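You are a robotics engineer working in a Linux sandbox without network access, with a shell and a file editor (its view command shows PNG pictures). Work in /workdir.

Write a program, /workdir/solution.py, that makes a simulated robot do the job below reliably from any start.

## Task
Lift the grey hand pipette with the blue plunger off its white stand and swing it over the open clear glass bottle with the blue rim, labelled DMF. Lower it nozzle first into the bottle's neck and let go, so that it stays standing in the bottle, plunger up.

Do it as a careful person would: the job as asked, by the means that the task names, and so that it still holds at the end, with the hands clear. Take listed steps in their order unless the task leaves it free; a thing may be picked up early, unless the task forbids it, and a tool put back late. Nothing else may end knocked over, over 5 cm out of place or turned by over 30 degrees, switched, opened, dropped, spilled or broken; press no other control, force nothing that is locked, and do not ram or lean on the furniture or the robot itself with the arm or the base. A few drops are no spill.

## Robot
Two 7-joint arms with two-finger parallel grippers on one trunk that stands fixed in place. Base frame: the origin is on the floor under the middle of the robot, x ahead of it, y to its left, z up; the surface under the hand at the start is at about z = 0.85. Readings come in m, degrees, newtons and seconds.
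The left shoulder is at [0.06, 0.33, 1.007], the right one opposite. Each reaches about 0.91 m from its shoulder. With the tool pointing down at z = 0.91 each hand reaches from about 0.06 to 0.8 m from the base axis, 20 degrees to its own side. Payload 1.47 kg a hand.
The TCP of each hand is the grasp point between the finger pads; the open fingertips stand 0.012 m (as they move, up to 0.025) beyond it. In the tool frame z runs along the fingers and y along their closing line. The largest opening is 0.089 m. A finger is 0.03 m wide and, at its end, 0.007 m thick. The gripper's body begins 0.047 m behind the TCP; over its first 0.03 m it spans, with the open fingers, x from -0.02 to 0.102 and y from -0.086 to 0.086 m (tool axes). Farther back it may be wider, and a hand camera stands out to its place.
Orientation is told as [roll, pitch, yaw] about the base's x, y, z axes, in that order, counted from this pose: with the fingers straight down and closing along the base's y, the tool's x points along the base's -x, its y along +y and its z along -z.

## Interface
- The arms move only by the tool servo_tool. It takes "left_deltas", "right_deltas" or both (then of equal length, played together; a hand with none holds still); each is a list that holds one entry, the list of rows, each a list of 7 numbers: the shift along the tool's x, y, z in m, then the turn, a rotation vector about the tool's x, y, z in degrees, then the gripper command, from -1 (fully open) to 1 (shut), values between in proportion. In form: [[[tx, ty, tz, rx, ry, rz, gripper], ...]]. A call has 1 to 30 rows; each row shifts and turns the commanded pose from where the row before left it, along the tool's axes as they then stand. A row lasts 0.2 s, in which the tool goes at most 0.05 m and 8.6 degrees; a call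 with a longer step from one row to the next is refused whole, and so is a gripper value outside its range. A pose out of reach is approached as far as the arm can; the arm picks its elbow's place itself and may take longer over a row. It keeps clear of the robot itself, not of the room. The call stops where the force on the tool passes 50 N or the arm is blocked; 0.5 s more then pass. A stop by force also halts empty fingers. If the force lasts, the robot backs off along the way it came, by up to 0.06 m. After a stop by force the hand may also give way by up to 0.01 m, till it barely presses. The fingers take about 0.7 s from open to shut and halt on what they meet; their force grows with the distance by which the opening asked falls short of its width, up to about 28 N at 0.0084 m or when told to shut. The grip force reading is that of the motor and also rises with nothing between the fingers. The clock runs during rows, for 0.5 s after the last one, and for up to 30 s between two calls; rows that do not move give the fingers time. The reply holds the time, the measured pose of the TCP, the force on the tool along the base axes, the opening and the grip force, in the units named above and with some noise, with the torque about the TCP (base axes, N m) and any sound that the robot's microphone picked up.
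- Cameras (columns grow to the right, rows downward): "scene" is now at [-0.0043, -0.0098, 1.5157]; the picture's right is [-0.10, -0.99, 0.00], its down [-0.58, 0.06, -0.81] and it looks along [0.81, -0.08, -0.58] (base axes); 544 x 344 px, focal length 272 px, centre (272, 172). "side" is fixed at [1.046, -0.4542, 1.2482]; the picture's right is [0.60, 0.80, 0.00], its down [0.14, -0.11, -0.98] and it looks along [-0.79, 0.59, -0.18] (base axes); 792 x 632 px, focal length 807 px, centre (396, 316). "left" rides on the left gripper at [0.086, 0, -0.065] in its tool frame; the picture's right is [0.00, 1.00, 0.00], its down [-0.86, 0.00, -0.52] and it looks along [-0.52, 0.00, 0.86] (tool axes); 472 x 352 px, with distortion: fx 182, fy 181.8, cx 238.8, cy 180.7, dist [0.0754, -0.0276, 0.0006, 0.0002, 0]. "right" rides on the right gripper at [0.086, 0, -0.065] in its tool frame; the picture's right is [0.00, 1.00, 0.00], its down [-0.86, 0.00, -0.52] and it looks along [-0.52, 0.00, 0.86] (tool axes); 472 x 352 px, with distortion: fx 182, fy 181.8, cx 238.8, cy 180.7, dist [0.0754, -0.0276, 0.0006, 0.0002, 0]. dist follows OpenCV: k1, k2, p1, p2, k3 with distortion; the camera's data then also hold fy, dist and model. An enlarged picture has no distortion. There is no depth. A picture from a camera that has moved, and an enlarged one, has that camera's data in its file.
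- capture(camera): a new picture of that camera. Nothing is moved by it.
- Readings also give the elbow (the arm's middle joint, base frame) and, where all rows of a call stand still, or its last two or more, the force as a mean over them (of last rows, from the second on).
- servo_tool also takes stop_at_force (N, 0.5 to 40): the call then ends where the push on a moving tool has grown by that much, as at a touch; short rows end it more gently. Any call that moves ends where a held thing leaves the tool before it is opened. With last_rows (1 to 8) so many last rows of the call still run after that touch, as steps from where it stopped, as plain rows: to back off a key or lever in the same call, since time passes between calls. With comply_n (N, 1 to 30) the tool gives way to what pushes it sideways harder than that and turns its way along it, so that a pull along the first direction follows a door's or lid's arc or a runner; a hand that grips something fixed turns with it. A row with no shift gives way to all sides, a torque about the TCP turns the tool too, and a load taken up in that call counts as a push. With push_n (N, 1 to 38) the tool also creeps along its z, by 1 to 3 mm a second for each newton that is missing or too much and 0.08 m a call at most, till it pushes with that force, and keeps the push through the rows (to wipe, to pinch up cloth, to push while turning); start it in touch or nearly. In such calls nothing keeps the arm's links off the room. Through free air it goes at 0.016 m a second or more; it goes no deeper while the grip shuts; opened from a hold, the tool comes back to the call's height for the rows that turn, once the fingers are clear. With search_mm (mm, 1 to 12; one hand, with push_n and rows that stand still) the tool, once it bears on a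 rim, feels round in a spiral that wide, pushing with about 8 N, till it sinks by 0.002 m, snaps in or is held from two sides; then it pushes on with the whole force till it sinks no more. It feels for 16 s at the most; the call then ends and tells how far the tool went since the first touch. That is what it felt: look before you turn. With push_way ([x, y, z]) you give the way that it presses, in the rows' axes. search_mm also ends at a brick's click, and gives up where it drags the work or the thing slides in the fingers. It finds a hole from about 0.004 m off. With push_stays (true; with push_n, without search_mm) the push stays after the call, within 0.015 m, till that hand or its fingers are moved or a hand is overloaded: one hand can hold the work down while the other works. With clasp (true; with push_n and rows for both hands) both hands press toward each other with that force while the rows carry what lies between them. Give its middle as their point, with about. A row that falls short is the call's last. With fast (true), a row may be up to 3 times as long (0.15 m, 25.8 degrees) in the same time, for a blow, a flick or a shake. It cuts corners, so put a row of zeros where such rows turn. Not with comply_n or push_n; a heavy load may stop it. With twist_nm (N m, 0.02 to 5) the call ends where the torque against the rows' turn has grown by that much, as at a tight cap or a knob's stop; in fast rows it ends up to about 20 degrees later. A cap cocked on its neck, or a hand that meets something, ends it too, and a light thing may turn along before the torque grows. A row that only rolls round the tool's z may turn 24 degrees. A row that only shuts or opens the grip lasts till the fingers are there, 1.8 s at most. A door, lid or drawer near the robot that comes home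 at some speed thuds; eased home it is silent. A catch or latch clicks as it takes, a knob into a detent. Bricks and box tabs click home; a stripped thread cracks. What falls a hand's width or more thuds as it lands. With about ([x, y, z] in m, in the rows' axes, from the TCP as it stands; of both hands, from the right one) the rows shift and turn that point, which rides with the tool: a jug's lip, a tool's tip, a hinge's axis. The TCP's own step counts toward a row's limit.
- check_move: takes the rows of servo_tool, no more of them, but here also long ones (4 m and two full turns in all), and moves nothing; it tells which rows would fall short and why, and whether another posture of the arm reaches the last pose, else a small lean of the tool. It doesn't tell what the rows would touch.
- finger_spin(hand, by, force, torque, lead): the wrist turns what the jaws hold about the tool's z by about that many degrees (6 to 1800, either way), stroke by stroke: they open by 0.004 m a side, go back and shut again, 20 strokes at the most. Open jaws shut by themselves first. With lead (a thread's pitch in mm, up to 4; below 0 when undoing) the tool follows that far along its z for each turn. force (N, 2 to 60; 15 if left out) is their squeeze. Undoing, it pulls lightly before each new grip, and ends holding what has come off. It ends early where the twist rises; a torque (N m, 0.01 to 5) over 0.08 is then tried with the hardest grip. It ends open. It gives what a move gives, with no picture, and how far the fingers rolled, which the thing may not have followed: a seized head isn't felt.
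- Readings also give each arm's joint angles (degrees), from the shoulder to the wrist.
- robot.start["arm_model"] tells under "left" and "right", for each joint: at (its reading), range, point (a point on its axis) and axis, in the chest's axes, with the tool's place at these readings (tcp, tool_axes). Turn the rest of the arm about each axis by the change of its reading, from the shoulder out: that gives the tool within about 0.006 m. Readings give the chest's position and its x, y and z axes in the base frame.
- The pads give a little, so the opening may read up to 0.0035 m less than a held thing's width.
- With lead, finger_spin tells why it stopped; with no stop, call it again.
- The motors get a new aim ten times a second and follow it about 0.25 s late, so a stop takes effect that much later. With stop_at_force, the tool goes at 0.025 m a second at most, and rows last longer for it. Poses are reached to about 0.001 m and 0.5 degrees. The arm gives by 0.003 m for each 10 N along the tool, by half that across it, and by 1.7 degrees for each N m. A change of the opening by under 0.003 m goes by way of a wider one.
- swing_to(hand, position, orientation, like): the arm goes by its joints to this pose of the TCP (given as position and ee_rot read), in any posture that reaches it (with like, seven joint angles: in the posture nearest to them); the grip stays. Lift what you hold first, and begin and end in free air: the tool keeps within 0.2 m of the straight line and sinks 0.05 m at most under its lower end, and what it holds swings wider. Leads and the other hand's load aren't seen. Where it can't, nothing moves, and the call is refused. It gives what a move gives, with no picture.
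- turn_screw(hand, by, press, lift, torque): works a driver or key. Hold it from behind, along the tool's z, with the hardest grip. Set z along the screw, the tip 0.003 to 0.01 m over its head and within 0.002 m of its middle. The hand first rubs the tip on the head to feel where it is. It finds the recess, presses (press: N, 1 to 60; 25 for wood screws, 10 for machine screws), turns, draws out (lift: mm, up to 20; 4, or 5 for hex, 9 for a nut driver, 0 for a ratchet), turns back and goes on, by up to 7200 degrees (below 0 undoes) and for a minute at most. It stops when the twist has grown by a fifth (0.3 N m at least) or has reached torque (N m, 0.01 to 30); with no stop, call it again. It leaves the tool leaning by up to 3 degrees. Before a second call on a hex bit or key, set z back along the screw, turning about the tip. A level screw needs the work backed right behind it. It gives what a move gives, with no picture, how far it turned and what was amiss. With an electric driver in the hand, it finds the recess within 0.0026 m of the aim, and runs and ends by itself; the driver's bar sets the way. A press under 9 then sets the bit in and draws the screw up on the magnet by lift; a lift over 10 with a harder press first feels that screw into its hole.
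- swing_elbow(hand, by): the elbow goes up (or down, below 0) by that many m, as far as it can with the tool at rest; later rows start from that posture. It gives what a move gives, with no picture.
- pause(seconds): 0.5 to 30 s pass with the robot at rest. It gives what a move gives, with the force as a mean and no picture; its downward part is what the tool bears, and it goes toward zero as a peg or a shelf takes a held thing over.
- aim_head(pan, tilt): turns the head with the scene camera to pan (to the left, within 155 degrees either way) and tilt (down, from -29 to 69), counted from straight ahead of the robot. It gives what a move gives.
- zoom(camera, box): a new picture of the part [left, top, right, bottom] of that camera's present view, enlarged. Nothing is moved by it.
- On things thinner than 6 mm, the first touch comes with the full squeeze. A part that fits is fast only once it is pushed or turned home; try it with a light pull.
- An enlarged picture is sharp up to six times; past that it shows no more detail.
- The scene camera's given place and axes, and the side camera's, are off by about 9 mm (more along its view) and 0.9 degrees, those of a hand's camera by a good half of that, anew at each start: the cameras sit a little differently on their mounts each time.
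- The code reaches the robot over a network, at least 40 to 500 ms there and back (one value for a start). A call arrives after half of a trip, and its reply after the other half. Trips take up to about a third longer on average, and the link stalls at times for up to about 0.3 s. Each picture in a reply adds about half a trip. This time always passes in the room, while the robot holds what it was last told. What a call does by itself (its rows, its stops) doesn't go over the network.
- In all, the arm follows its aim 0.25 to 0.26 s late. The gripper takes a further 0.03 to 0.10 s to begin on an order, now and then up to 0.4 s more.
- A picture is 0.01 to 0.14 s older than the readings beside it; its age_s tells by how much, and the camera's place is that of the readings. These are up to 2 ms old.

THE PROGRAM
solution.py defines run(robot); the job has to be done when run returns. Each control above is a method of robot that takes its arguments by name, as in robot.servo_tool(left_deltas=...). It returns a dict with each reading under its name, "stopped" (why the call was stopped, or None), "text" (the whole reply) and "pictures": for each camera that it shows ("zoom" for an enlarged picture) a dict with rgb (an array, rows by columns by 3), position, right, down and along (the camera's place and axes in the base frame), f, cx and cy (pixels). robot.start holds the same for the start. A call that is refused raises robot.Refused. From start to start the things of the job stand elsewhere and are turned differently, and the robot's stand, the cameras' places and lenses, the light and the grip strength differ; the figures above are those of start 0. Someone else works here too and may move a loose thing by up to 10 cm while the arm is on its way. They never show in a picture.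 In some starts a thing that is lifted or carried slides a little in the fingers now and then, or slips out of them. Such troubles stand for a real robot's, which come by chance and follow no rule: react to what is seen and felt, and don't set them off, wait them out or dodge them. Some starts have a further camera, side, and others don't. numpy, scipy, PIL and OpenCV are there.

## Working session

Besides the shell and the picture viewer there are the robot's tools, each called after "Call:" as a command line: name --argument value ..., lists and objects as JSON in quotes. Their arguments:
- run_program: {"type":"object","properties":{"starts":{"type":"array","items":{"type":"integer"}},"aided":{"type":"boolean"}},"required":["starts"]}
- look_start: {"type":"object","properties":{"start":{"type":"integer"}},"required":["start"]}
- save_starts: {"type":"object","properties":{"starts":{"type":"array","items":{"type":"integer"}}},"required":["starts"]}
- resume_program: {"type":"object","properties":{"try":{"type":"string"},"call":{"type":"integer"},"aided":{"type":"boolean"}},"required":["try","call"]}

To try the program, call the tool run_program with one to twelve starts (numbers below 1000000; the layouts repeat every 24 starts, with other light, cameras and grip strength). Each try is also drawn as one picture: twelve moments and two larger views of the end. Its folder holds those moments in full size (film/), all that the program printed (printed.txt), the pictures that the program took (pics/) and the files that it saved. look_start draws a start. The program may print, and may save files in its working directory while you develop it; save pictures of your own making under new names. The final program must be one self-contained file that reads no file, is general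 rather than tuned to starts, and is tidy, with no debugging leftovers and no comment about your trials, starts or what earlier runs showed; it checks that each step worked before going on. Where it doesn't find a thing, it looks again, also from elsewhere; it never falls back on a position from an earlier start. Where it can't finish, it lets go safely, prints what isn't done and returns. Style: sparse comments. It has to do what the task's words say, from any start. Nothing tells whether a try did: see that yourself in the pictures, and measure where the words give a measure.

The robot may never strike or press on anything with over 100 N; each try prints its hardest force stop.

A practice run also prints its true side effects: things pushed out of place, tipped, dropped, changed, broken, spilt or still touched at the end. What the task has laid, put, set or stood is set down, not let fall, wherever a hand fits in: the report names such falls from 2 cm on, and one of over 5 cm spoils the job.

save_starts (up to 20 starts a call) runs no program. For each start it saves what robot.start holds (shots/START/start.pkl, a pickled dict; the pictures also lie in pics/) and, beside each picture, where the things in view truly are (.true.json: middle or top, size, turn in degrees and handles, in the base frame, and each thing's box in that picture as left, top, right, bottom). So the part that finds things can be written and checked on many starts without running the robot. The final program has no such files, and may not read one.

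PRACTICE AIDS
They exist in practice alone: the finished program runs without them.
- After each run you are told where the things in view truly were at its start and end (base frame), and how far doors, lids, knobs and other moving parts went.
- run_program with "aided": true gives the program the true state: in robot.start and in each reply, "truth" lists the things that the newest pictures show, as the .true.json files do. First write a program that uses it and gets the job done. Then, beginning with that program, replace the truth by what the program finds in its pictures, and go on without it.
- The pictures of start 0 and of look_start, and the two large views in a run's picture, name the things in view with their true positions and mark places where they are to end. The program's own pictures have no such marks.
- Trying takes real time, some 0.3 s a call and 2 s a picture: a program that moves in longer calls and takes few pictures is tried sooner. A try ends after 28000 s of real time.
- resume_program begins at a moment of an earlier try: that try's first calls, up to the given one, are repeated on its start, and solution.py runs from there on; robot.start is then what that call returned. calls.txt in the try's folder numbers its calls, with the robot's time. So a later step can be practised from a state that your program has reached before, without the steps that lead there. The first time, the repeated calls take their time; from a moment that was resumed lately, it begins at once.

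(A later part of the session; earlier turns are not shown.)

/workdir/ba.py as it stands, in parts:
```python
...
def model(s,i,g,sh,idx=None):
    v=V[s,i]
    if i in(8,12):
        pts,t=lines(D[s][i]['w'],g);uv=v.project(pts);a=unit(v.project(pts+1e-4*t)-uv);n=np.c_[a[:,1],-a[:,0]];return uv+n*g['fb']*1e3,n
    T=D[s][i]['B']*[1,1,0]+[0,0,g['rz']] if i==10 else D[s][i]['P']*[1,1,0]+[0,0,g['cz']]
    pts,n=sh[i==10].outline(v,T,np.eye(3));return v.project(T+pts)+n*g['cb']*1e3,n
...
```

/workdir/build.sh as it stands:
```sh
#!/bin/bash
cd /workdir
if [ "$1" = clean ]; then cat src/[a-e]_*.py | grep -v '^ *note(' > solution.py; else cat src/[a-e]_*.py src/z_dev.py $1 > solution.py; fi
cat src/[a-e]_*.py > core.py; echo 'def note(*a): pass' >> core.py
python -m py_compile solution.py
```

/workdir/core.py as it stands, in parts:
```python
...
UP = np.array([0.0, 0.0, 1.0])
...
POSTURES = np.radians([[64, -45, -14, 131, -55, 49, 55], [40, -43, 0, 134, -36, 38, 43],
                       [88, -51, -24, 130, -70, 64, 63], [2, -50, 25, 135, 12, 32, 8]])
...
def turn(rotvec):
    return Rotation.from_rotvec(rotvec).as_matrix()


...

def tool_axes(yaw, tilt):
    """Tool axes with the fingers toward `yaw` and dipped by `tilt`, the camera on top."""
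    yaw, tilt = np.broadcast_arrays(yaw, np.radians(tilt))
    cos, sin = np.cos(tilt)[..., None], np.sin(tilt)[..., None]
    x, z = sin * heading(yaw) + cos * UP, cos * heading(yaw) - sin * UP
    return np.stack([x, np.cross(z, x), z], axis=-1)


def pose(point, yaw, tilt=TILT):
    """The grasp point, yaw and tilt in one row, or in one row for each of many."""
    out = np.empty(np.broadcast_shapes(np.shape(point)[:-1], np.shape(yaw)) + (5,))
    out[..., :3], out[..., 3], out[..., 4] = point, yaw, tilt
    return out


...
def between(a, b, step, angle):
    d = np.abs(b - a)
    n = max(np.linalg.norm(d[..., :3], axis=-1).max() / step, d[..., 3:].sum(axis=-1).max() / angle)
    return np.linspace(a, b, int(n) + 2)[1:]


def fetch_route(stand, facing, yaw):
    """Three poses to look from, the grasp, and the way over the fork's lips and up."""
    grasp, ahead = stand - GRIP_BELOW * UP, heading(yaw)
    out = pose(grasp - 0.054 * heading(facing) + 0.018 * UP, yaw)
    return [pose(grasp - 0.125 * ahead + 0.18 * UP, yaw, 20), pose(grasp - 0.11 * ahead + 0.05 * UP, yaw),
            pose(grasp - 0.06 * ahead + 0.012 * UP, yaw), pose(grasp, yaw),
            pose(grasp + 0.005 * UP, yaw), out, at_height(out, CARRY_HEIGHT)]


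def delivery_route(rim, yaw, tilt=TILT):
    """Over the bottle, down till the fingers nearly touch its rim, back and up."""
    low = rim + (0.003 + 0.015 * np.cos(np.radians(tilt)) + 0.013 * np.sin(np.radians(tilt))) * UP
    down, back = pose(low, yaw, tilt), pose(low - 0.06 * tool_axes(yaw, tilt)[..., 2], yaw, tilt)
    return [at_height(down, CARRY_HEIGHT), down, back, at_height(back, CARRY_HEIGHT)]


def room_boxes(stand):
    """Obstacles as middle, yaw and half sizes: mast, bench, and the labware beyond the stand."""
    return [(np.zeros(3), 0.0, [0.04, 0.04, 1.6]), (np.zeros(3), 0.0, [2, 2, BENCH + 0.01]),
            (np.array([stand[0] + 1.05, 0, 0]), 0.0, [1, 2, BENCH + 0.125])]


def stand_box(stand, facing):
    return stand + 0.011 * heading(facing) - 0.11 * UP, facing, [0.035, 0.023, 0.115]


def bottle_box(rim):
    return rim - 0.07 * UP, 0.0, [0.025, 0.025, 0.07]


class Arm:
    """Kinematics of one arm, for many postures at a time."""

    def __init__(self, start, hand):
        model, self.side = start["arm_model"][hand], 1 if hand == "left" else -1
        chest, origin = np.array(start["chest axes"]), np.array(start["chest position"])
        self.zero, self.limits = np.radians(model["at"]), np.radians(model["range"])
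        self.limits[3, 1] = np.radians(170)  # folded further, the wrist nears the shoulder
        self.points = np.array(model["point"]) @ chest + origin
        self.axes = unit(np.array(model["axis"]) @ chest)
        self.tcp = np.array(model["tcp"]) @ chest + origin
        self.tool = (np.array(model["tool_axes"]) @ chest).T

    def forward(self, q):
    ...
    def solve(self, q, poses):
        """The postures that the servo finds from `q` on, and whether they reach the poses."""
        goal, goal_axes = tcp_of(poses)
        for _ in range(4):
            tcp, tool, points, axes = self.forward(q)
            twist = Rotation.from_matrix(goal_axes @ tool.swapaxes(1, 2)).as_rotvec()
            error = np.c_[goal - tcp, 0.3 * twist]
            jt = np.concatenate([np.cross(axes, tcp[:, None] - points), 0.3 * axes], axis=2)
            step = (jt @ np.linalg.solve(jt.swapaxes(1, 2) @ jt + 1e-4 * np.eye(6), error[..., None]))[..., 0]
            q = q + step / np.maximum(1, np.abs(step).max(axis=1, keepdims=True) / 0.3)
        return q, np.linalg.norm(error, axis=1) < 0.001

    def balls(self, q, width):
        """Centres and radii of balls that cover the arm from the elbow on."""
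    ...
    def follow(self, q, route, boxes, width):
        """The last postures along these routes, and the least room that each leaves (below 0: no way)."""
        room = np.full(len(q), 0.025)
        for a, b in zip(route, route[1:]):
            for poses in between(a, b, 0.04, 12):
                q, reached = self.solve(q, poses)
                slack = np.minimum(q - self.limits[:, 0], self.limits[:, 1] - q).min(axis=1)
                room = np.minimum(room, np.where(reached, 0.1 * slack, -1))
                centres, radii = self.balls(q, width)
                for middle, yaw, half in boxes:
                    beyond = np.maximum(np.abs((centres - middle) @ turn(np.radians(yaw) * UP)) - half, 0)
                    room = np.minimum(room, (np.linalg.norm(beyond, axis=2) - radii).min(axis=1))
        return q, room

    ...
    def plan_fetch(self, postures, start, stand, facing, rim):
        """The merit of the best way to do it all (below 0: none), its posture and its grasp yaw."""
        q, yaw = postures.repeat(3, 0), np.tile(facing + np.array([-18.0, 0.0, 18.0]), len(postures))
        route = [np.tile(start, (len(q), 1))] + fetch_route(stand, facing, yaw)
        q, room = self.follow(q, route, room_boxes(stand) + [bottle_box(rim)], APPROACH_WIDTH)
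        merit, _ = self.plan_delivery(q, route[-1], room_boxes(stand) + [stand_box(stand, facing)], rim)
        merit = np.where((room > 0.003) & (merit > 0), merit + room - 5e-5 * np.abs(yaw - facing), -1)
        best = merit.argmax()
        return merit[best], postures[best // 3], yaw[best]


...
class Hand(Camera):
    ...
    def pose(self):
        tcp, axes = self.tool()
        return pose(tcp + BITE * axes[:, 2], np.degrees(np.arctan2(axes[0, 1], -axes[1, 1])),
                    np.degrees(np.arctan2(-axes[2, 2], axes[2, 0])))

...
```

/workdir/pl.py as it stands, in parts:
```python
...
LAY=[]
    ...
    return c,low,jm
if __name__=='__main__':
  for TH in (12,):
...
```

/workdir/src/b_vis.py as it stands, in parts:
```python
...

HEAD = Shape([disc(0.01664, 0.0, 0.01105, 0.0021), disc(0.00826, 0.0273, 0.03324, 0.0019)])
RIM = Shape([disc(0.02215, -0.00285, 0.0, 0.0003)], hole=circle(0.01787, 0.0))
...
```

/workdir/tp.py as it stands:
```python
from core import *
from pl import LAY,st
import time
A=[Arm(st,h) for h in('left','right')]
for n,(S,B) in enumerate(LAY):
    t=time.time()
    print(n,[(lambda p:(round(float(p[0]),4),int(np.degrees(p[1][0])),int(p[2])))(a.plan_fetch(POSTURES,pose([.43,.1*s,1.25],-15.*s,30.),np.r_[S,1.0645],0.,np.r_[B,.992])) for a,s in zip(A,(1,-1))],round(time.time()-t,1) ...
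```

```bash
cd /workdir && python tp.py; python -c "
from pl import *
for n,(S,B) in enumerate(LAY): print(n,S,B)
"; ls runs | tail -30; cat ov.py dat.py
```

```text
0 [(0.055, 40, 0), (0.0552, 64, 0)] 0.6
1 [(0.057, 88, 0), (0.0556, 64, 0)] 0.5
2 [(0.0558, 64, 0), (-1.0, 64, -18)] 0.5
3 [(0.0558, 40, 0), (0.0551, 88, -18)] 0.6
4 [(-1.0, 64, -18), (-1.0, 64, -18)] 0.5
5 [(0.0548, 64, 0), (0.0547, 88, -18)] 0.6
6 [(0.0529, 40, 0), (0.0363, 64, 0)] 0.6
7 [(0.0574, 88, 0), (0.0553, 40, -18)] 0.6
8 [(0.0558, 64, 0), (0.0547, 64, -18)] 0.5
9 [(0.0552, 40, 0), (0.0549, 64, -18)] 0.6
10 [(0.0562, 88, 0), (0.0549, 64, -18)] 0.7
11 [(0.0558, 40, 0), (0.0539, 88, -18)] 0.7
12 [(0.0558, 40, 0), (0.0401, 40, -18)] 0.7
13 [(-1.0, 64, -18), (-1.0, 64, -18)] 0.8
14 [(0.0558, 40, 0), (0.055, 64, 0)] 0.8
15 [(0.056, 40, 0), (0.0549, 88, -18)] 0.8
16 [(0.0548, 40, 0), (0.0541, 88, -18)] 0.8
17 [(-1.0, 64, -18), (0.0478, 64, -18)] 0.8
18 [(0.0544, 40, 0), (0.0543, 64, -18)] 0.7
19 [(0.0548, 40, 0), (0.0543, 64, -18)] 0.8
20 [(0.0552, 40, 0), (0.0549, 64, -18)] 0.7
21 [(0.0554, 40, 0), (0.0549, 88, -18)] 0.8
22 [(0.056, 40, 0), (0.0549, 64, -18)] 0.8
23 [(0.0562, 40, 0), (-1.0, 64, -18)] 0.8
0 [ 0.5  -0.07] [0.688 0.023]
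1 [ 0.5  -0.07] [0.561 0.291]
2 [ 0.5  -0.17] [0.846 0.124]
3 [ 0.5  -0.12] [0.72  0.022]
4 [ 0.55 -0.12] [ 0.659 -0.132]
5 [ 0.5  -0.17] [ 0.613 -0.086]
6 [ 0.55 -0.07] [ 0.738 -0.039]
7 [ 0.55 -0.17] [0.605 0.191]
8 [ 0.55 -0.12] [0.784 0.007]
9 [ 0.5  -0.12] [ 0.688 -0.043]
10 [ 0.55 -0.12] [ 0.748 -0.001]
11 [ 0.5  -0.17] [0.836 0.031]
12 [ 0.5  -0.17] [0.843 0.054]
13 [ 0.55 -0.12] [ 0.677 -0.113]
14 [ 0.5  -0.07] [0.733 0.035]
15 [ 0.5  -0.17] [ 0.722 -0.049]
16 [ 0.5  -0.17] [ 0.739 -0.173]
17 [ 0.5  -0.12] [ 0.677 -0.138]
18 [ 0.5  -0.12] [ 0.639 -0.05 ]
19 [ 0.55 -0.12] [ 0.687 -0.044]
20 [ 0.5  -0.12] [ 0.672 -0.028]
21 [ 0.5  -0.17] [ 0.665 -0.077]
22 [ 0.5  -0.12] [0.731 0.046]
23 [ 0.5  -0.12] [0.804 0.227]
006_start11
006_start14
006_start3
006_start7
006_start8
007_start24
007_start26
007_start27
007_start28
007_start37
007_start39
007_start41
007_start47
007_start49
007_start56
008_start100
008_start109
008_start98
009_start1008
009_start1009
009_start1010
009_start1011
009_start1012
009_start1013
009_start1014
009_start1015
009_start1016
009_start1017
009_start1018
009_start1019
from core import *
from dat import mont
import pickle,json,re,glob
from PIL import Image
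np.set_printoptions(precision=3,suppress=True,linewidth=200)
st=pickle.load(open('shots/4/start.pkl','rb'))
A={h:Arm(st,h) for h in('left','right')}
for q in ([122,-99,-76,103,-45,48,-52],[129,-100,-72,91,-39,62,-61],[125,-89,-84,94,-22,55,-71]):
    t,R,P,X=A['right'].forward(np.radians([q]));print(t[0],'elbow',P[0,3],'wrist',P[0,4],'j5',X[0,4],'j6',X[0,5],'j4',X[0,3])
def balls(h,q):
    c,r=A[h].balls(np.radians([q]),.021);print(h,(c[0,:,2]-r)[10:]);return [(c,r,(255,0,0) if k<15 else (0,160,0) if k<23 else (0,0,255)) for k,(c,r) in enumerate(zip(c[0],r))]
ims=[]
def draw(im,cam,qs,K=2):
    im=cv2.resize(im,None,fx=K,fy=K,interpolation=cv2.INTER_CUBIC);p,ax=camera_pose(cam)
    for h,q in qs.items():
        for c,r,col in balls(h,q):
            d=(c-p)@ax
            if d[2]>.1: cv2.circle(im,(int(K*(cam['cx']+cam['f']*d[0]/d[2])),int(K*(cam['cy']+cam['f']*d[1]/d[2]))),int(K*cam['f']*r/d[2]),col,2)
    return im
for s in ():
    s=pickle.load(open(f'shots/{s}/start.pkl','rb'));qs={h:s[h+'_joint angles'] for h in A}
    ims.append(draw(s['pictures']['side']['rgb'],s['pictures']['side'],qs)[:900]);
for run,h,names in(('009_start1014','left',('06',)),('009_start1012','right',('06',))):
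    cam=json.load(open(sorted(glob.glob(f'runs/{run}/pics/*scene.json'))[1]))
    L=[(float(m[1]),eval(m[2])) for l in open(f'runs/{run}/log.txt') if (m:=re.search(r't=([\d.]+) \w+ '+h[0]+r' .* q(\[.*?\])',l))]
    for n in names:
        f=glob.glob(f'runs/{run}/film/{n}_*')[0];t=float(f.split('_')[-1][:-5]);tt,q=min(L,key=lambda l:abs(l[0]-t));print(f,tt,q)
        ims.append(draw(np.array(Image.open(f).convert('RGB').resize((544,344))),cam,{h:q}))
mont(ims,2,900)
import pickle,glob,numpy as np
from PIL import Image,ImageDraw
def load(pat='runs/007_*'):
    return {f.split('start')[1].split('/')[0]:pickle.load(open(f,'rb')) for f in sorted(glob.glob(pat+'/data.pkl'))}
def mont(ims,cols,w,out='pics/m.png',labels=None):
    ims=[Image.fromarray(np.ascontiguousarray(i)).convert('RGB') for i in ims]
    ims=[i.resize((w,int(i.height*w/i.width)),Image.LANCZOS) for i in ims]
    h=max(i.height for i in ims);m=Image.new('RGB',(cols*w,h*((len(ims)+cols-1)//cols)))
    for k,i in enumerate(ims):
        if labels: ImageDraw.Draw(i).text((3,3),str(labels[k]),fill=(255,0,0))
        m.paste(i,((k%cols)*w,(k//cols)*h))
    m.save(out)
```

```bash
cd /workdir && cat > dp.py <<'E'
from core import *
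from pl import LAY,st
import sys
np.set_printoptions(precision=3,suppress=True,linewidth=200)
A={h:Arm(st,h) for h in('left','right')}
print(np.degrees(A['left'].limits).T, np.degrees(A['right'].limits).T)
def fol(self,q,route,boxes,width):
    R=np.full((len(q),2+len(boxes)),.05);W=np.zeros((len(q),2+len(boxes)),int)
    for a,b in zip(route,route[1:]):
        for poses in between(a,b,.04,12):
            q,ok=self.solve(q,poses)
            sl=np.minimum(q-self.limits[:,0],self.limits[:,1]-q)
            c,r=self.balls(q,width)
            v=[np.where(ok,1,-1.),.1*sl.min(1)];w=[0*ok,sl.argmin(1)+1]
            for m,y,h in boxes:
                d=np.linalg.norm(np.maximum(np.abs((c-m)@turn(np.radians(y)*UP))-h,0),axis=2)-r
                v.append(d.min(1));w.append(d.argmin(1))
            v=np.array(v).T;w=np.array(w).T;W=np.where(v<R,w,W);R=np.minimum(R,v)
    return q,R,W
if __name__=='__main__':
  n=int(sys.argv[1]);S,B=LAY[n];S=np.r_[S,1.0645];B=np.r_[B,.992]
  for h,s in(('left',1),('right',-1)):
    a=A[h]
    for P in POSTURES[[0,3,2]]:
        gy=0.
        route=[pose([.43,.1*s,1.25],-15.*s,30.)[None]]+fetch_route(S,0.,np.array([gy]))
        q,R,W=fol(a,P[None],route,room_boxes(S)+[bottle_box(B)],.045)
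        print(h,np.degrees(P[0]),'fetch',R[0],W[0],np.degrees(q[0]).round())
        y=np.arange(-110,-40,15.)*s
        q,R,W=fol(a,q.repeat(len(y),0),[route[-1].repeat(len(y),0)]+delivery_route(B,y)[:3],room_boxes(S)+[stand_box(S,0.)],.058)
        for k in range(len(y)): print('   ',y[k],R[k],W[k],np.degrees(q[k]).round(),a.forward(q[k:k+1])[2][0,3])
E
python dp.py 4
```

```text
[[-175. -116. -175.   -3. -175.  -95. -175.]
 [ 175.  118.  175.  170.  175.  178.  175.]] [[-175. -116. -175.   -3. -175.  -95. -175.]
 [ 175.  118.  175.  170.  175.  178.  175.]]
left 64.0 fetch [0.05 0.05 0.05 0.05 0.05 0.05] [0 0 0 0 0 0] [ 55.   3.   9.  97. -79.  62.  94.]
    -110.0 [-1.     0.045  0.05   0.048 -0.005  0.02 ] [ 0  4  0 21 17  1] [ -1.  83.  90.  30. -13.  83. -82.] [0.352 0.285 1.043]
    -95.0 [-1.     0.037  0.05  -0.011 -0.03   0.012] [ 0  2  0 21 17  7] [-23.  97. 107.  76. -43.  53. -59.] [0.349 0.4   0.987]
    -80.0 [-1.     0.05   0.05   0.036 -0.025 -0.006] [ 0  0  0 24 16  7] [-34.  87.  92.  98. -44.  23. -44.] [0.332 0.45  1.026]
    -65.0 [-1.     0.05   0.05   0.05  -0.002 -0.015] [ 0  0  0  0 16  7] [-33.  62.  74. 110. -47.  -9. -19.] [0.311 0.43  1.133]
    -50.0 [ 0.05   0.05   0.05   0.05   0.025 -0.018] [ 0  0  0  0 11  9] [  3.  29.  29. 117. -30. -36.   5.] [0.241 0.297 1.241]
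left 2.0 fetch [ 0.05   0.05  -0.052  0.05   0.05   0.05 ] [ 0  0 21  0  0  0] [-49. -56.  75. 103.   7.  29.  49.]
    -110.0 [-1.     0.045 -0.023  0.05  -0.001  0.019] [ 0  4 20  0 17  1] [ -1.  81.  83.  30.  -6.  82. -83.] [0.351 0.283 1.046]
    -95.0 [-1.    -0.004 -0.029  0.05   0.025  0.012] [ 0  3 20  0 11  7] [-161.  -41.  175.   73.   83.   76. -112.] [0.282 0.26  1.193]
    -80.0 [-1.    -0.136 -0.034  0.05   0.025 -0.006] [ 0  3 20  0 11  7] [-209.  -52.  253.   98.   42.   23. -102.] [0.295 0.405 1.174]
    -65.0 [-1.    -0.152 -0.04   0.05   0.025 -0.015] [ 0  3 20  0 11  7] [-213.  -60.  262.  114.    7.  -10.  -69.] [0.305 0.428 1.145]
    -50.0 [-1.    -0.121 -0.045  0.05   0.025 -0.018] [ 0  3 20  0 11  9] [-200.  -42.  245.  120.   -1.  -31.  -38.] [0.276 0.358 1.21 ]
left 88.0 fetch [0.05 0.05 0.05 0.05 0.05 0.05] [0 0 0 0 0 0] [ 86.   3. -23.  97. -77.  61.  94.]
    -110.0 [-1.     0.045  0.05   0.046 -0.006  0.021] [ 0  4  0 21 17  1] [ -1.  83.  91.  30. -14.  83. -81.] [0.352 0.285 1.042]
    -95.0 [-1.     0.035  0.05  -0.016 -0.032  0.012] [ 0  2  0 21 17  7] [-23.  98. 108.  76. -45.  54. -58.] [0.349 0.398 0.982]
    -80.0 [-1.     0.05   0.05   0.046 -0.023 -0.006] [ 0  0  0 24 16  7] [-34.  84.  91.  98. -39.  22. -47.] [0.331 0.45  1.037]
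    -65.0 [-1.     0.05   0.05   0.05   0.008 -0.015] [ 0  0  0  0 16  7] [-33.  61.  74. 111. -38.  -9. -27.] [0.309 0.43  1.136]
    -50.0 [ 0.05   0.05   0.05   0.05   0.025 -0.018] [ 0  0  0  0 11  9] [ -6.  32.  40. 118. -24. -34.  -5.] [0.25  0.315 1.236]
right 64.0 fetch [0.05  0.023 0.05  0.05  0.05  0.05 ] [0 4 0 0 0 0] [ 43. -35.  -5. 133. -80.  39.  86.]
    110.0 [-1.    -0.014  0.05   0.05   0.006  0.026] [ 0  4  0  0 17  0] [160. -84. -81.  22. -19. 110. -86.] [ 0.351 -0.381  1.046]
    95.0 [ 0.05   0.025  0.05  -0.03  -0.026  0.026] [ 0  2  0 21 17  0] [ 130. -100.  -69.   79.  -35.   77.  -67.] [ 0.285 -0.523  0.977]
    80.0 [ 0.05   0.024  0.05  -0.033 -0.016  0.016] [ 0  2  0 21 16  6] [ 116. -102.  -74.  103.  -43.   54.  -54.] [ 0.231 -0.569  0.96 ]
    65.0 [ 0.05   0.036  0.05  -0.     0.018 -0.001] [ 0  2  0 24 16  6] [106. -95. -83. 121. -53.  30. -39.] [ 0.19  -0.597  0.986]
    50.0 [ 0.05   0.05   0.05   0.05   0.025 -0.015] [ 0  0  0  0 11  6] [103. -69. -95. 130. -72.  -2.  -4.] [ 0.173 -0.586  1.108]
right 2.0 fetch [ 0.05   0.008 -0.035  0.05   0.05   0.05 ] [ 0  4 22  0  0  0] [-22. -51.  44. 141.   8.   9.  26.]
    110.0 [-1.     0.006  0.05   0.05   0.005  0.026] [ 0  1  0  0 17  0] [159. -82. -94.  24.  -7. 108. -88.] [ 0.349 -0.388  1.047]
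    95.0 [0.05  0.049 0.05  0.05  0.    0.026] [ 0  4  0  0 16  0] [126. -81. -88.  81.  -9.  70. -81.] [ 0.272 -0.534  1.054]
    80.0 [0.05  0.049 0.05  0.05  0.017 0.016] [ 0  4  0  0 16  6] [112. -79. -88. 106.  -9.  44. -75.] [ 0.215 -0.577  1.067]
    65.0 [ 0.05   0.05   0.05   0.05   0.025 -0.001] [ 0  4  0  0 11  6] [103. -74. -88. 125. -11.  19. -67.] [ 0.176 -0.591  1.091]
    50.0 [ 0.05   0.05   0.05   0.05   0.025 -0.015] [ 0  0  0  0 11  6] [102. -63. -89. 138. -14.  -8. -54.] [ 0.163 -0.574  1.142]
right 88.0 fetch [0.05  0.022 0.05  0.05  0.05  0.05 ] [0 4 0 0 0 0] [ 76. -40. -24. 133. -91.  58.  87.]
    110.0 [-1.    -0.014  0.05   0.05   0.006  0.026] [ 0  4  0  0 17  0] [160. -84. -82.  22. -18. 110. -86.] [ 0.351 -0.381  1.046]
    95.0 [ 0.05   0.021  0.05  -0.042 -0.029  0.026] [ 0  2  0 21 17  0] [ 131. -102.  -66.   79.  -39.   78.  -65.] [ 0.287 -0.518  0.967]
    80.0 [ 0.05   0.018  0.05  -0.05  -0.019  0.016] [ 0  2  0 21 16  6] [ 117. -106.  -72.  103.  -47.   57.  -52.] [ 0.234 -0.563  0.944]
    65.0 [ 0.05   0.028  0.05  -0.024  0.013 -0.001] [ 0  2  0 21 16  6] [ 107. -100.  -81.  120.  -59.   34.  -35.] [ 0.193 -0.593  0.963]
    50.0 [ 0.05   0.05   0.05   0.05   0.025 -0.015] [ 0  0  0  0 11  6] [103. -73. -94. 129. -79.   1.   0.] [ 0.175 -0.592  1.09 ]
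```

```bash
cd /workdir && grep -h "inspect" runs/009_*/log.txt | cut -c1-100; cat runs/009_start1014/log.txt | cut -c1-220 | sed -n 28,70p; ls runs/009_start1014 runs/009_start1014/film
```

```text
   # inspect 0.817 0.85 [ 0.1124  0.1855 37.6891] [0.3414 0.4851]
   # inspect 0.81 0.863 [-0.56    0.4436 37.5409] [0.0197 0.1637]
   # inspect 0.914 0.775 [-0.6381  0.1258 35.4114] [0.0884 0.103 ]
   # inspect 0.73 0.875 [-0.3906 -0.1908 39.1632] [-0.3893  0.0775]
   # inspect 0.717 0.912 [-0.3193 -0.6469 39.0243] [-0.3619 -0.0073]
   # inspect 0.72 0.887 [-0.2217  0.092  39.1027] [-0.287  -0.0492]
   # inspect 0.69 0.95 [ 0.6842 -0.0997 38.6411] [-0.1289  0.0731]
   # inspect 0.667 0.95 [-0.1305  0.1784 38.7104] [-0.4778  0.1782]
   # inspect 0.875 0.9 [ 0.0681 -0.059  35.0489] [-0.5292 -0.1988]
   # inspect 0.676 0.9 [-0.2639  0.4154 39.2546] [0.1019 0.6137]
   # inspect 0.636 0.938 [-0.9072  0.1478 39.5303] [-0.4767  0.098 ]
   # inspect 0.643 0.925 [-0.8215  0.3872 39.5551] [-0.5621  0.1769]
   # inspect 0.676 0.787 [-0.4471  0.6025 38.8963] [-0.6581 -0.1758]
   # inspect 0.713 0.887 [-1.3784  0.9027 38.6512] [-0.1966 -0.6136]
   # inspect 0.688 0.887 [-1.266   1.0903 39.054 ] [-0.0698 -0.4982]
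   # inspect 0.709 0.887 [-1.7664  1.1716 38.8063] [-0.0849 -0.274 ]
   # inspect 0.713 0.887 [-1.8423  1.1196 38.9112] [-0.1707 -0.6027]
   # inspect 0.73 0.887 [-1.7644  1.2178 38.4759] [-0.3254 -0.2742]
   # inspect 0.725 0.887 [-1.0642  0.9916 38.8826] [ 0.0619 -0.2101]
   # inspect 0.713 0.887 [-1.5865  0.9676 38.7477] [ 0.0151 -0.4977]
   # inspect 0.724 0.85 [-1.9137  0.9977 38.8729] [-0.0749 -0.418 ]
   # inspect 0.908 0.95 [ 0.1675  0.3005 39.083 ] [-0.1973  0.5493]
   # inspect 0.899 0.988 [-0.058   0.3681 39.3187] [-0.1154  0.2642]
   # inspect 0.898 0.988 [-0.4791  0.1901 39.4024] [-0.5042  0.1196]
   # inspect 0.807 0.825 [-0.0309 -0.1459 38.3248] [ 0.177  -0.1716]
   # inspect 0.844 0.988 [ 0.8305 -0.2523 40.9303] [0.4933 0.0483]
   # inspect 0.598 0.963 [ 0.1265 -0.6261 40.3029] [-0.0495 -0.3096]
   # inspect 0.558 0.975 [ 0.1891 -0.4771 40.7583] [-0.0744 -0.169 ]
   # inspect 0.695 0.95 [ 0.0285  0.1336 38.6037] [0.1311 0.0947]
   # inspect 0.661 0.925 [-0.3367 -0.1494 38.648 ] [-0.3813  0.003 ]
   # inspect 0.682 0.938 [-0.2713 -0.1336 38.2961] [-0.3407 -0.0118]
   # inspect 0.711 0.875 [-0.2796 -0.0054 39.1789] [-0.571  0.018]
   # inspect 0.704 0.9 [-0.6308  0.2719 39.1257] [-0.4418  0.1564]
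   # inspect 0.698 0.838 [-0.3331  0.3647 39.1674] [-0.3152  0.2421]
   # inspect 0.672 0.9 [ 0.8252 -0.2489 39.6203] [-0.1039  0.0733]
   # inspect 0.664 0.938 [ 0.7019  0.1502 39.7358] [ 0.0868 -0.051 ]
   # inspect 0.68 0.887 [ 0.7051 -0.0033 39.4715] [ 0.024  -0.0512]
   # inspect 0.646 0.95 [ 0.5891  0.0374 39.6397] [-0.4062  0.4251]
   # inspect 0.651 0.938 [ 0.3613 -0.3598 39.8227] [-0.7167 -0.0682]
   # inspect 0.678 0.95 [ 0.496  -0.0683 39.1665] [-0.3593 -0.0343]
   # plans [(0.0541, 88, -18.0), (0.0369, 64, 18.0)]
   # stay 0.054 -18.0
21 t=24.9 servo_tool l [0.4379, -0.0333, 1.0778] [0.3, 74.8, 162.2] q[82, -19, -26, 140, -112, 43, 121] F[0.7, -0.2, 0.2] w0.0445 0.1 
22 t=None zoom {'camera': 'left', 'box': [174, 101, 297, 193]}
   # find left False 0.05 0.94 0.975 [ 0.5505 -0.07    1.0649]
23 t=26.9 servo_tool l [0.482, -0.0466, 1.0417] [-0.7, 75.2, 161.3] q[80, -7, -30, 134, -122, 38, 133] F[0.1, 0.0, -0.8] w0.0445 0.0 
24 t=None zoom {'camera': 'left', 'box': [149, 79, 323, 209]}
   # find left False 0.05 0.945 0.988 [ 0.5503 -0.0701  1.0642]
25 t=29.5 servo_tool l [0.5387, -0.066, 1.0271] [-0.6, 75.2, 161.3] q[77, 6, -33, 122, -127, 31, 141] F[1.0, 0.9, 0.5] w0.0445 0.1 
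26 t=30.8 servo_tool l [0.5395, -0.0659, 1.0292] [0.0, 74.7, 161.9] q[76, 6, -33, 122, -126, 30, 140] F[-0.1, 0.7, 0.6] w0.0445 0.0 
27 t=None zoom {'camera': 'left', 'box': [97, 95, 371, 299]}
   # find left False 0.05 0.779 0.838 [ 0.5504 -0.0701  1.0644]
28 t=32.6 servo_tool l [0.5395, -0.0659, 1.0291] [0.0, 74.7, 162.0] q[76, 6, -33, 122, -126, 30, 140] F[-0.1, 0.2, -0.2] w0.0209 26.9 
29 t=33.9 servo_tool l [0.5393, -0.067, 1.0334] [0.0, 74.7, 162.0] q[76, 6, -33, 122, -125, 30, 140] F[-1.1, 0.4, -1.8] w0.0209 27.3 
30 t=None zoom {'camera': 'left', 'box': [112, 99, 353, 279]}
   # inspect 0.807 0.825 [-0.0309 -0.1459 38.3248] [ 0.177  -0.1716]
31 t=36.1 servo_tool l [0.4865, -0.0677, 1.0456] [-0.6, 75.1, 161.4] q[80, -3, -29, 130, -119, 37, 132] F[-0.4, -0.4, -1.5] w0.0209 27.2 
32 t=38.4 servo_tool l [0.4854, -0.0658, 1.2444] [1.3, 75.2, 163.3] q[81, -16, -27, 116, -88, 37, 90] F[0.9, -0.4, -0.2] w0.0 20.3  heard=thud, thud
   # SETBACK the pipette slipped out of the fingers
   # plans [(0.0541, 88, -18.0), (0.0368, 64, 18.0)]
   # stay 0.054 -18.0
33 t=39.9 servo_tool l [0.4854, -0.0654, 1.2445] [1.4, 75.3, 163.3] q[81, -16, -27, 116, -88, 37, 90] F[-0.4, 0.8, 0.2] w0.0 20.2 stopped in row 1 (left hand): the held thing left the tool; the commanded pose is now the 
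   TEXT clock: 39.9 | left_position: [0.4854, -0.0654, 1.2445] | left_ee_rot: [1.4, 75.3, 163.3] | left_contact_force: [-0.4, 0.8, 0.2] | left_torque: [-0.01, 0.01, 0.0] | left_grip_width: 0.0 | left_finger_force: 20.2 |
   # SETBACK the left hand stopped 0.083 m short
   # plans [(0.0541, 88, -18.0), (0.0368, 64, 18.0)]
   # stay 0.054 -18.0
34 t=42.4 servo_tool l [0.42, -0.0272, 1.2093] [0.1, 70.0, 162.0] q[80, -29, -20, 130, -83, 46, 87] F[0.3, -0.1, -0.5] w0.0 20.5 
35 t=43.9 servo_tool l [0.4201, -0.0272, 1.2093] [0.1, 70.0, 162.0] q[80, -29, -20, 130, -83, 46, 87] F[-0.3, -0.2, 0.4] w0.0447 0.1 
36 t=None zoom {'camera': 'left', 'box': [117, 105, 356, 284]}
   # SETBACK the pipette was not seen on its stand
37 t=45.4 servo_tool l [0.4206, -0.0269, 1.2439] [0.1, 70.0, 162.1] q[82, -29, -20, 125, -80, 48, 82] F[0.4, 0.4, -0.3] w0.0447 0.0 
38 t=51.1 swing_to l [0.2797, 0.45, 1.2821] [-0.1, 0.0, 0.0] q[60, -44, -31, 84, -29, 132, -164] F[-0.3, 0.1, 0.4] w0.0447 0.0 
39 t=52.3 aim_head {'pan': 0, 'tilt': 38}
40 t=None capture {'camera': 'scene'}
41 t=None zoom {'camera': 'scene', 'box': [160, 85, 383, 226]}
42 t=None zoom {'camera': 'scene', 'box': [239, 135, 329, 193]}
   # find scene False 0.22 0.261 0.125 [ 0.6371 -0.0395  1.0405]
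43 t=None zoom {'camera': 'scene', 'box': [174, 193, 265, 250]}
   # find scene False 0.22 0.226 0.062 [0.4303 0.1325 1.0086]
   # find scene False 0.22 0.22 0.138 [0.4852 0.1498 0.9398]
44 t=None zoom {'camera': 'left', 'box': [0, 186, 221, 352]}
45 t=None zoom {'camera': 'left', 'box': [120, 174, 198, 232]}
   # find left False 0.22 0.281 0.087 [0.4085 0.2947 1.0589]
runs/009_start1014:
calls.txt
film
film.png
log.txt
pics
printed.txt
solution.py

runs/009_start1014/film:
00_0s.png
01_6s.png
02_6s.png
03_14s.png
04_19s.png
05_25s.png
06_36s.png
07_42s.png
08_51s.png
09_52s.png
10_60s.png
11_60s.png
```

```bash
cd /workdir && cp -r src src_v1 && cat > src/a_head.py <<'E'
"""Takes the hand pipette off its stand and leaves it standing in the open DMF bottle."""

from collections import namedtuple
from itertools import product

import cv2
import numpy as np
from scipy.ndimage import gaussian_filter1d, map_coordinates
from scipy.optimize import least_squares
from scipy.spatial.transform import Rotation

UP = np.array([0.0, 0.0, 1.0])
BENCH = 0.85

# Labware, in m. The pipette's place is the middle of its collar's underside.
FORK_HEIGHT = 0.2145
RIM_HEIGHT = 0.142
PIPETTE_LENGTH = 0.171
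BODY_WIDTH = 0.021
COLLAR_RADIUS = 0.01664
LYING_SLOPE = 5.0

# The fingers hold the body from the side, under the fork.
TILT = 15.0
BITE = 0.012
GRIP_BELOW = 0.039
FULL_WIDTH = 0.089
APPROACH_WIDTH = 0.045
RELEASE_WIDTH = 0.058
CARRY_HEIGHT = BENCH + 0.39

# Joint angles to set out from; they are the same for both arms.
POSTURES = np.radians([[64, -45, -14, 131, -55, 49, 55], [40, -43, 0, 134, -36, 38, 43],
                       [88, -51, -24, 130, -70, 64, 63], [2, -50, 25, 135, 12, 32, 8]])

# The tool's tilt at which the held pipette is upright; how far the grasp point then lies
# under the collar, and how far short of the pipette's axis.
Hold = namedtuple("Hold", "tilt below short", defaults=(TILT, GRIP_BELOW, 0.0))
Sighting = namedtuple("Sighting", "place axis")


class Setback(Exception):
    """A step did not work."""


def unit(v):
    return v / np.linalg.norm(v, axis=-1, keepdims=True)


def turn(rotvec):
    return Rotation.from_rotvec(rotvec).as_matrix()


def heading(yaw):
    y = np.radians(yaw)
    return np.stack([np.cos(y), np.sin(y), np.zeros_like(y)], axis=-1)


def axes_along(axis):
    across = unit(np.cross(axis, [0.6, 0.48, -0.64]))
    return np.c_[across, np.cross(axis, across), axis]


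def fingertip(width):
    """How far the fingertips stand beyond the TCP at this opening."""
    return np.sqrt(0.055 ** 2 - (width / 2 - 0.009) ** 2) - 0.030


E
cat > src/c_plan.py <<'E'
# ---------------------------------------------------------------- planning

def tool_axes(yaw, tilt):
    """Tool axes with the fingers toward `yaw` and dipped by `tilt`, the camera on top."""
    yaw, tilt = np.broadcast_arrays(yaw, np.radians(tilt))
    cos, sin = np.cos(tilt)[..., None], np.sin(tilt)[..., None]
    x, z = sin * heading(yaw) + cos * UP, cos * heading(yaw) - sin * UP
    return np.stack([x, np.cross(z, x), z], axis=-1)


def pose(point, yaw, tilt=TILT):
    """The grasp point, yaw and tilt in one row, or in one row for each of many."""
    out = np.empty(np.broadcast_shapes(np.shape(point)[:-1], np.shape(yaw)) + (5,))
    out[..., :3], out[..., 3], out[..., 4] = point, yaw, tilt
    return out


def at_height(poses, z):
    poses = poses.copy()
    poses[..., 2] = z
    return poses


def backed_off(poses, by):
    poses = poses.copy()
    poses[..., :3] -= by * tool_axes(poses[..., 3], poses[..., 4])[..., 2]
    return poses


def tcp_of(poses):
    return backed_off(poses, BITE)[..., :3], tool_axes(poses[..., 3], poses[..., 4])


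def between(a, b, step, angle):
    d = np.abs(b - a)
    n = max(np.linalg.norm(d[..., :3], axis=-1).max() / step, d[..., 3:].sum(axis=-1).max() / angle)
    return np.linspace(a, b, int(n) + 2)[1:]


def finger_depth(tilt):
    """How far the shut fingers' lowest corner lies under the grasp point."""
    tilt = np.radians(tilt)
    return 0.015 * np.abs(np.cos(tilt)) + (fingertip(BODY_WIDTH) - BITE) * np.sin(tilt)


def fetch_route(stand, facing, yaw):
    """Three poses to look from, the grasp, and the way over the fork's lips and up."""
    grasp, ahead = stand - GRIP_BELOW * UP, heading(yaw)
    out = pose(grasp - 0.054 * heading(facing) + 0.018 * UP, yaw)
    return [pose(grasp - 0.125 * ahead + 0.18 * UP, yaw, 20), pose(grasp - 0.11 * ahead + 0.05 * UP, yaw),
            pose(grasp - 0.06 * ahead + 0.012 * UP, yaw), pose(grasp, yaw),
            pose(grasp + 0.005 * UP, yaw), out, at_height(out, CARRY_HEIGHT)]


def delivery_route(rim, yaw, hold):
    """Over the bottle, down till the fingers nearly touch its rim, back and up."""
    down = pose(rim + (0.003 + finger_depth(hold.tilt)) * UP - hold.short * heading(yaw), yaw, hold.tilt)
    back = backed_off(down, 0.06)
    return [at_height(down, CARRY_HEIGHT), down, back, at_height(back, CARRY_HEIGHT)]


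def bench_route(start, low, hover):
    """Turns the hand in free air, goes over the place at the height `hover`, and down to `low`."""
    turned = low.copy()
    turned[..., :3] = start[0], start[1], BENCH + 0.32
    return [(start + turned) / 2, turned, at_height(low, hover), low]


def bench_grasp(fallen, below, flipped, tilt):
    """A pose that grips the fallen pipette with the camera toward its plunger or its nozzle, and the hold."""
    yaw, slope = np.degrees([np.arctan2(fallen.axis[1], fallen.axis[0]), np.arcsin(fallen.axis[2])])
    tilt = tilt + (slope if flipped else -slope)
    point = fallen.place - below * fallen.axis
    point[2] = max(point[2], BENCH + 0.002 + finger_depth(tilt))
    hold = Hold(tilt + 90 - slope if flipped else tilt - 90 + slope, below)
    return pose(point, yaw + 180 * flipped, tilt), hold


# An obstacle; the first `spared` balls of the arm, counted from the held pipette on, may touch it.
Box = namedtuple("Box", "middle yaw half spared", defaults=(0,))
FINGER_BALLS, HAND_BALLS = 16, 19


def room_boxes(stand, on_bench=False):
    """The mast, the bench, and the labware beyond the stand."""
    return [Box(np.zeros(3), 0.0, [0.04, 0.04, 1.6]),
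            Box(np.zeros(3), 0.0, [2, 2, BENCH + 0.01], FINGER_BALLS),
            Box(np.array([stand[0] + 1.05, 0, 0]), 0.0, [1, 2, BENCH + 0.125], HAND_BALLS if on_bench else 6)]


def stand_box(stand, facing):
    return Box(stand + 0.011 * heading(facing) - 0.11 * UP, facing, [0.035, 0.023, 0.115])


def bottle_box(rim):
    return Box(rim - 0.07 * UP, 0.0, [0.025, 0.025, 0.07])


# The hand's yaw over the bottle, and how far the elbow is raised there.
DELIVERIES = np.array(list(product(np.arange(-120.0, 121.0, 10.0), (0.0, 0.06, 0.12))))


class Arm:
    """Kinematics of one arm, for many postures at a time."""

    def __init__(self, start, hand):
        model, self.side = start["arm_model"][hand], 1 if hand == "left" else -1
        chest, origin = np.array(start["chest axes"]), np.array(start["chest position"])
        self.zero, self.limits = np.radians(model["at"]), np.radians(model["range"])
        self.limits[3, 1] = np.radians(170)  # folded further, the wrist nears the shoulder
        self.points = np.array(model["point"]) @ chest + origin
        self.axes = unit(np.array(model["axis"]) @ chest)
        self.tcp = np.array(model["tcp"]) @ chest + origin
        self.tool = (np.array(model["tool_axes"]) @ chest).T

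    def forward(self, q):
        r, t = np.tile(np.eye(3), (len(q), 1, 1)), np.zeros((len(q), 3))
        points, axes = [], []
        for point, axis, angle in zip(self.points, self.axes, (q - self.zero).T):
            points.append(r @ point + t)
            axes.append(r @ axis)
            r = r @ turn(angle[:, None] * axis)
            t = points[-1] - r @ point
        return r @ self.tcp + t, r @ self.tool, np.stack(points, axis=1), np.stack(axes, axis=1)

    def solve(self, q, poses, elbow_height=None):
        """The postures that the servo finds from `q` on, and whether they reach the poses."""
        goal, goal_axes = tcp_of(poses)
        for _ in range(4 if elbow_height is None else 20):
            tcp, tool, points, axes = self.forward(q)
            twist = Rotation.from_matrix(goal_axes @ tool.swapaxes(1, 2)).as_rotvec()
            error = np.c_[goal - tcp, 0.3 * twist]
            jt = np.concatenate([np.cross(axes, tcp[:, None] - points), 0.3 * axes], axis=2)
            if elbow_height is not None:
                rise = np.cross(axes, points[:, 3:4] - points)[..., 2] * (np.arange(7) < 3)
                jt = np.dstack([jt, rise])
                error = np.c_[error, np.clip(elbow_height - points[:, 3, 2], -0.015, 0.015)]
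            normal = jt.swapaxes(1, 2) @ jt + 1e-4 * np.eye(error.shape[1])
            step = (jt @ np.linalg.solve(normal, error[..., None]))[..., 0]
            q = q + step / np.maximum(1, np.abs(step).max(axis=1, keepdims=True) / 0.3)
        return q, np.linalg.norm(error, axis=1) < 0.001

    def balls(self, q, width, hold):
        """Centres and radii of balls that cover the held pipette and the arm up to the elbow."""
        tcp, tool, points, axes = self.forward(q)
        tilt, below = np.reshape(np.radians(hold.tilt), (-1, 1)), np.reshape(hold.below, (-1, 1))
        along = below - np.linspace(-0.025, PIPETTE_LENGTH - 0.005, 6)
        load = np.dstack([along * np.cos(tilt), 0 * along, BITE - along * np.sin(tilt)])
        finger = [(0.002, 0.018, 0.006), (0.002, 0.0, 0.006), (0.005, -0.016, 0.008),
                  (0.019, -0.04, 0.015), (0.027, -0.063, 0.018)]
        body = [(0.08, 0, -0.07, 0.035), (0.01, 0, -0.095, 0.05), (0, 0, -0.15, 0.048),
                (0, 0, -0.2, 0.048), (0, 0, -0.255, 0.05)]
        hand = np.array([(0, side * (width / 2 + y), z, r) for y, z, r in finger for side in (-1, 1)] + body)
        # From the wrist back along the forearm, and out along the axes of wrist and elbow.
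        links = np.array([(0, -0.03, 0, 0.045), (0, 0.055, 0, 0.04), (0.06, 0.06, 0, 0.035), (0.12, 0.04, 0, 0.04),
                          (0.18, 0, 0, 0.047), (0.26, 0, 0, 0.05), (0.33, 0, 0.075, 0.052), (0.33, 0, -0.02, 0.05)])
        elbow = points[:, 3:4] + np.array([[-0.06], [0.075]]) * self.side * axes[:, 3:4]
        centres = [tcp[:, None] + part @ tool.swapaxes(1, 2) for part in (load, hand[:, :3])]
        centres += [points[:, 4:5] + self.side * links[:, :3] @ axes[:, [4, 5, 3]], elbow]
        return np.concatenate(centres, axis=1), np.r_[[0.008] * 6, hand[:, 3], links[:, 3], 0.052, 0.052]

    def follow(self, q, route, boxes, width, hold=Hold()):
        """The last postures along these routes, and the least room that each leaves (below 0: no way)."""
        room = np.full(len(q), 0.025)
        for a, b in zip(route, route[1:]):
            for poses in between(a, b, 0.04, 12):
                q, reached = self.solve(q, poses)
                slack = np.minimum(q - self.limits[:, 0], self.limits[:, 1] - q).min(axis=1)
                room = np.minimum(room, np.where(reached, 0.1 * slack, -1))
                centres, radii = self.balls(q, width, hold)
                for box in boxes:
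                    beyond = np.abs((centres - box.middle) @ turn(np.radians(box.yaw) * UP)) - box.half
                    gaps = np.linalg.norm(np.maximum(beyond, 0), axis=2) - radii
                    room = np.minimum(room, gaps[:, box.spared:].min(axis=1))
        return q, room

    def rate_deliveries(self, q, starts, boxes, rim, hold=Hold()):
        """For each posture, the merit of each of the DELIVERIES (below 0: no way)."""
        yaw, lift = np.tile(DELIVERIES, (len(q), 1)).T
        q, starts = q.repeat(len(DELIVERIES), 0), starts.repeat(len(DELIVERIES), 0)
        route = delivery_route(rim, yaw, hold)
        q, room = self.follow(q, [starts, route[0]], boxes, RELEASE_WIDTH, hold)
        q, raised = self.solve(q, route[0], self.forward(q)[2][:, 3, 2] + lift)
        room = np.minimum(room, self.follow(q, route, boxes, RELEASE_WIDTH, hold)[1])
        merit = room + 0.012 - 2e-5 * np.abs(yaw - starts[:, 3]) - 0.05 * lift
        return np.where(raised & (room > 0.003), merit, -1).reshape(-1, len(DELIVERIES))

    def plan_fetch(self, postures, start, stand, facing, rim):
        """The merit of the best way to do it all (below 0: none), its posture and its grasp yaw."""
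        q, yaw = postures.repeat(3, 0), np.tile(facing + np.array([-18.0, 0.0, 18.0]), len(postures))
        route = [np.tile(start, (len(q), 1))] + fetch_route(stand, facing, yaw)
        q, room = self.follow(q, route, room_boxes(stand) + [bottle_box(rim)], APPROACH_WIDTH)
        merits = self.rate_deliveries(q, route[-1], room_boxes(stand) + [stand_box(stand, facing)], rim)
        merit = merits.max(axis=1) + 2e-4 * (merits[:, DELIVERIES[:, 1] == 0] > 0).sum(axis=1)
        merit = np.where((room > 0.003) & (merit > 0), merit + room - 5e-5 * np.abs(yaw - facing), -1)
        best = merit.argmax()
        return merit[best], postures[best // 3], yaw[best]

    def plan_bench(self, posture, start, grasps, boxes):
        """For each pair of a low pose and a hold, the room on the best route there, and that route."""
        lows, holds = (np.array(part).repeat(6, 0) for part in zip(*grasps))
        lap, hover = np.tile(list(product((0, -360), BENCH + np.array([0.28, 0.22, 0.16]))), (len(grasps), 1)).T
        lows[:, 3] = start[3] + (lows[:, 3] - start[3]) % 360 + lap
        route = bench_route(start, lows, hover)
        _, room = self.follow(np.tile(posture, (len(lows), 1)), [np.tile(start, (len(lows), 1))] + route,
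                              boxes, APPROACH_WIDTH, Hold(*holds.T))
        merit = room + 0.02 * hover - 1e-5 * np.abs(lows[:, 3] - start[3])
        best = merit.reshape(-1, 6).argmax(axis=1) + 6 * np.arange(len(grasps))
        return room[best], np.stack(route, axis=1)[best]


E
sed -i 's/disc(0.01664, 0.0,/disc(COLLAR_RADIUS, 0.0,/' src/b_vis.py
./build.sh; python tp.py
```

```text
0 [(0.062, 40, 0), (0.0622, 64, 0)] 2.9
1 [(0.064, 88, 0), (0.0626, 64, 0)] 2.6
2 [(0.0628, 64, 0), (-1.0, 64, -18)] 3.1
3 [(0.0628, 40, 0), (0.0621, 88, -18)] 3.1
4 [(0.0386, 40, 0), (0.0529, 64, -18)] 2.5
5 [(0.0618, 64, 0), (0.0617, 88, -18)] 2.8
6 [(0.0599, 40, 0), (0.0548, 88, 0)] 3.3
7 [(0.0644, 88, 0), (0.0623, 40, -18)] 2.6
8 [(0.0628, 64, 0), (0.0617, 64, -18)] 3.5
9 [(0.0622, 40, 0), (0.0619, 64, -18)] 4.2
10 [(0.0632, 88, 0), (0.0619, 64, -18)] 3.5
11 [(0.0628, 40, 0), (0.0609, 88, -18)] 3.1
12 [(0.0628, 40, 0), (0.0483, 40, -18)] 2.9
13 [(0.0551, 40, 18), (0.0516, 40, -18)] 3.0
14 [(0.0628, 40, 0), (0.062, 64, 0)] 3.1
15 [(0.063, 40, 0), (0.0619, 88, -18)] 3.4
16 [(0.0618, 40, 0), (0.0611, 88, -18)] 3.9
17 [(0.0533, 40, 18), (0.0573, 40, -18)] 2.6
18 [(0.0614, 40, 0), (0.0613, 64, -18)] 2.5
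19 [(0.0618, 40, 0), (0.0613, 64, -18)] 2.5
20 [(0.0622, 40, 0), (0.0619, 64, -18)] 2.7
21 [(0.0624, 40, 0), (0.0619, 88, -18)] 2.5
22 [(0.063, 40, 0), (0.0619, 64, -18)] 3.9
23 [(0.0632, 40, 0), (-1.0, 64, -18)] 2.6
```

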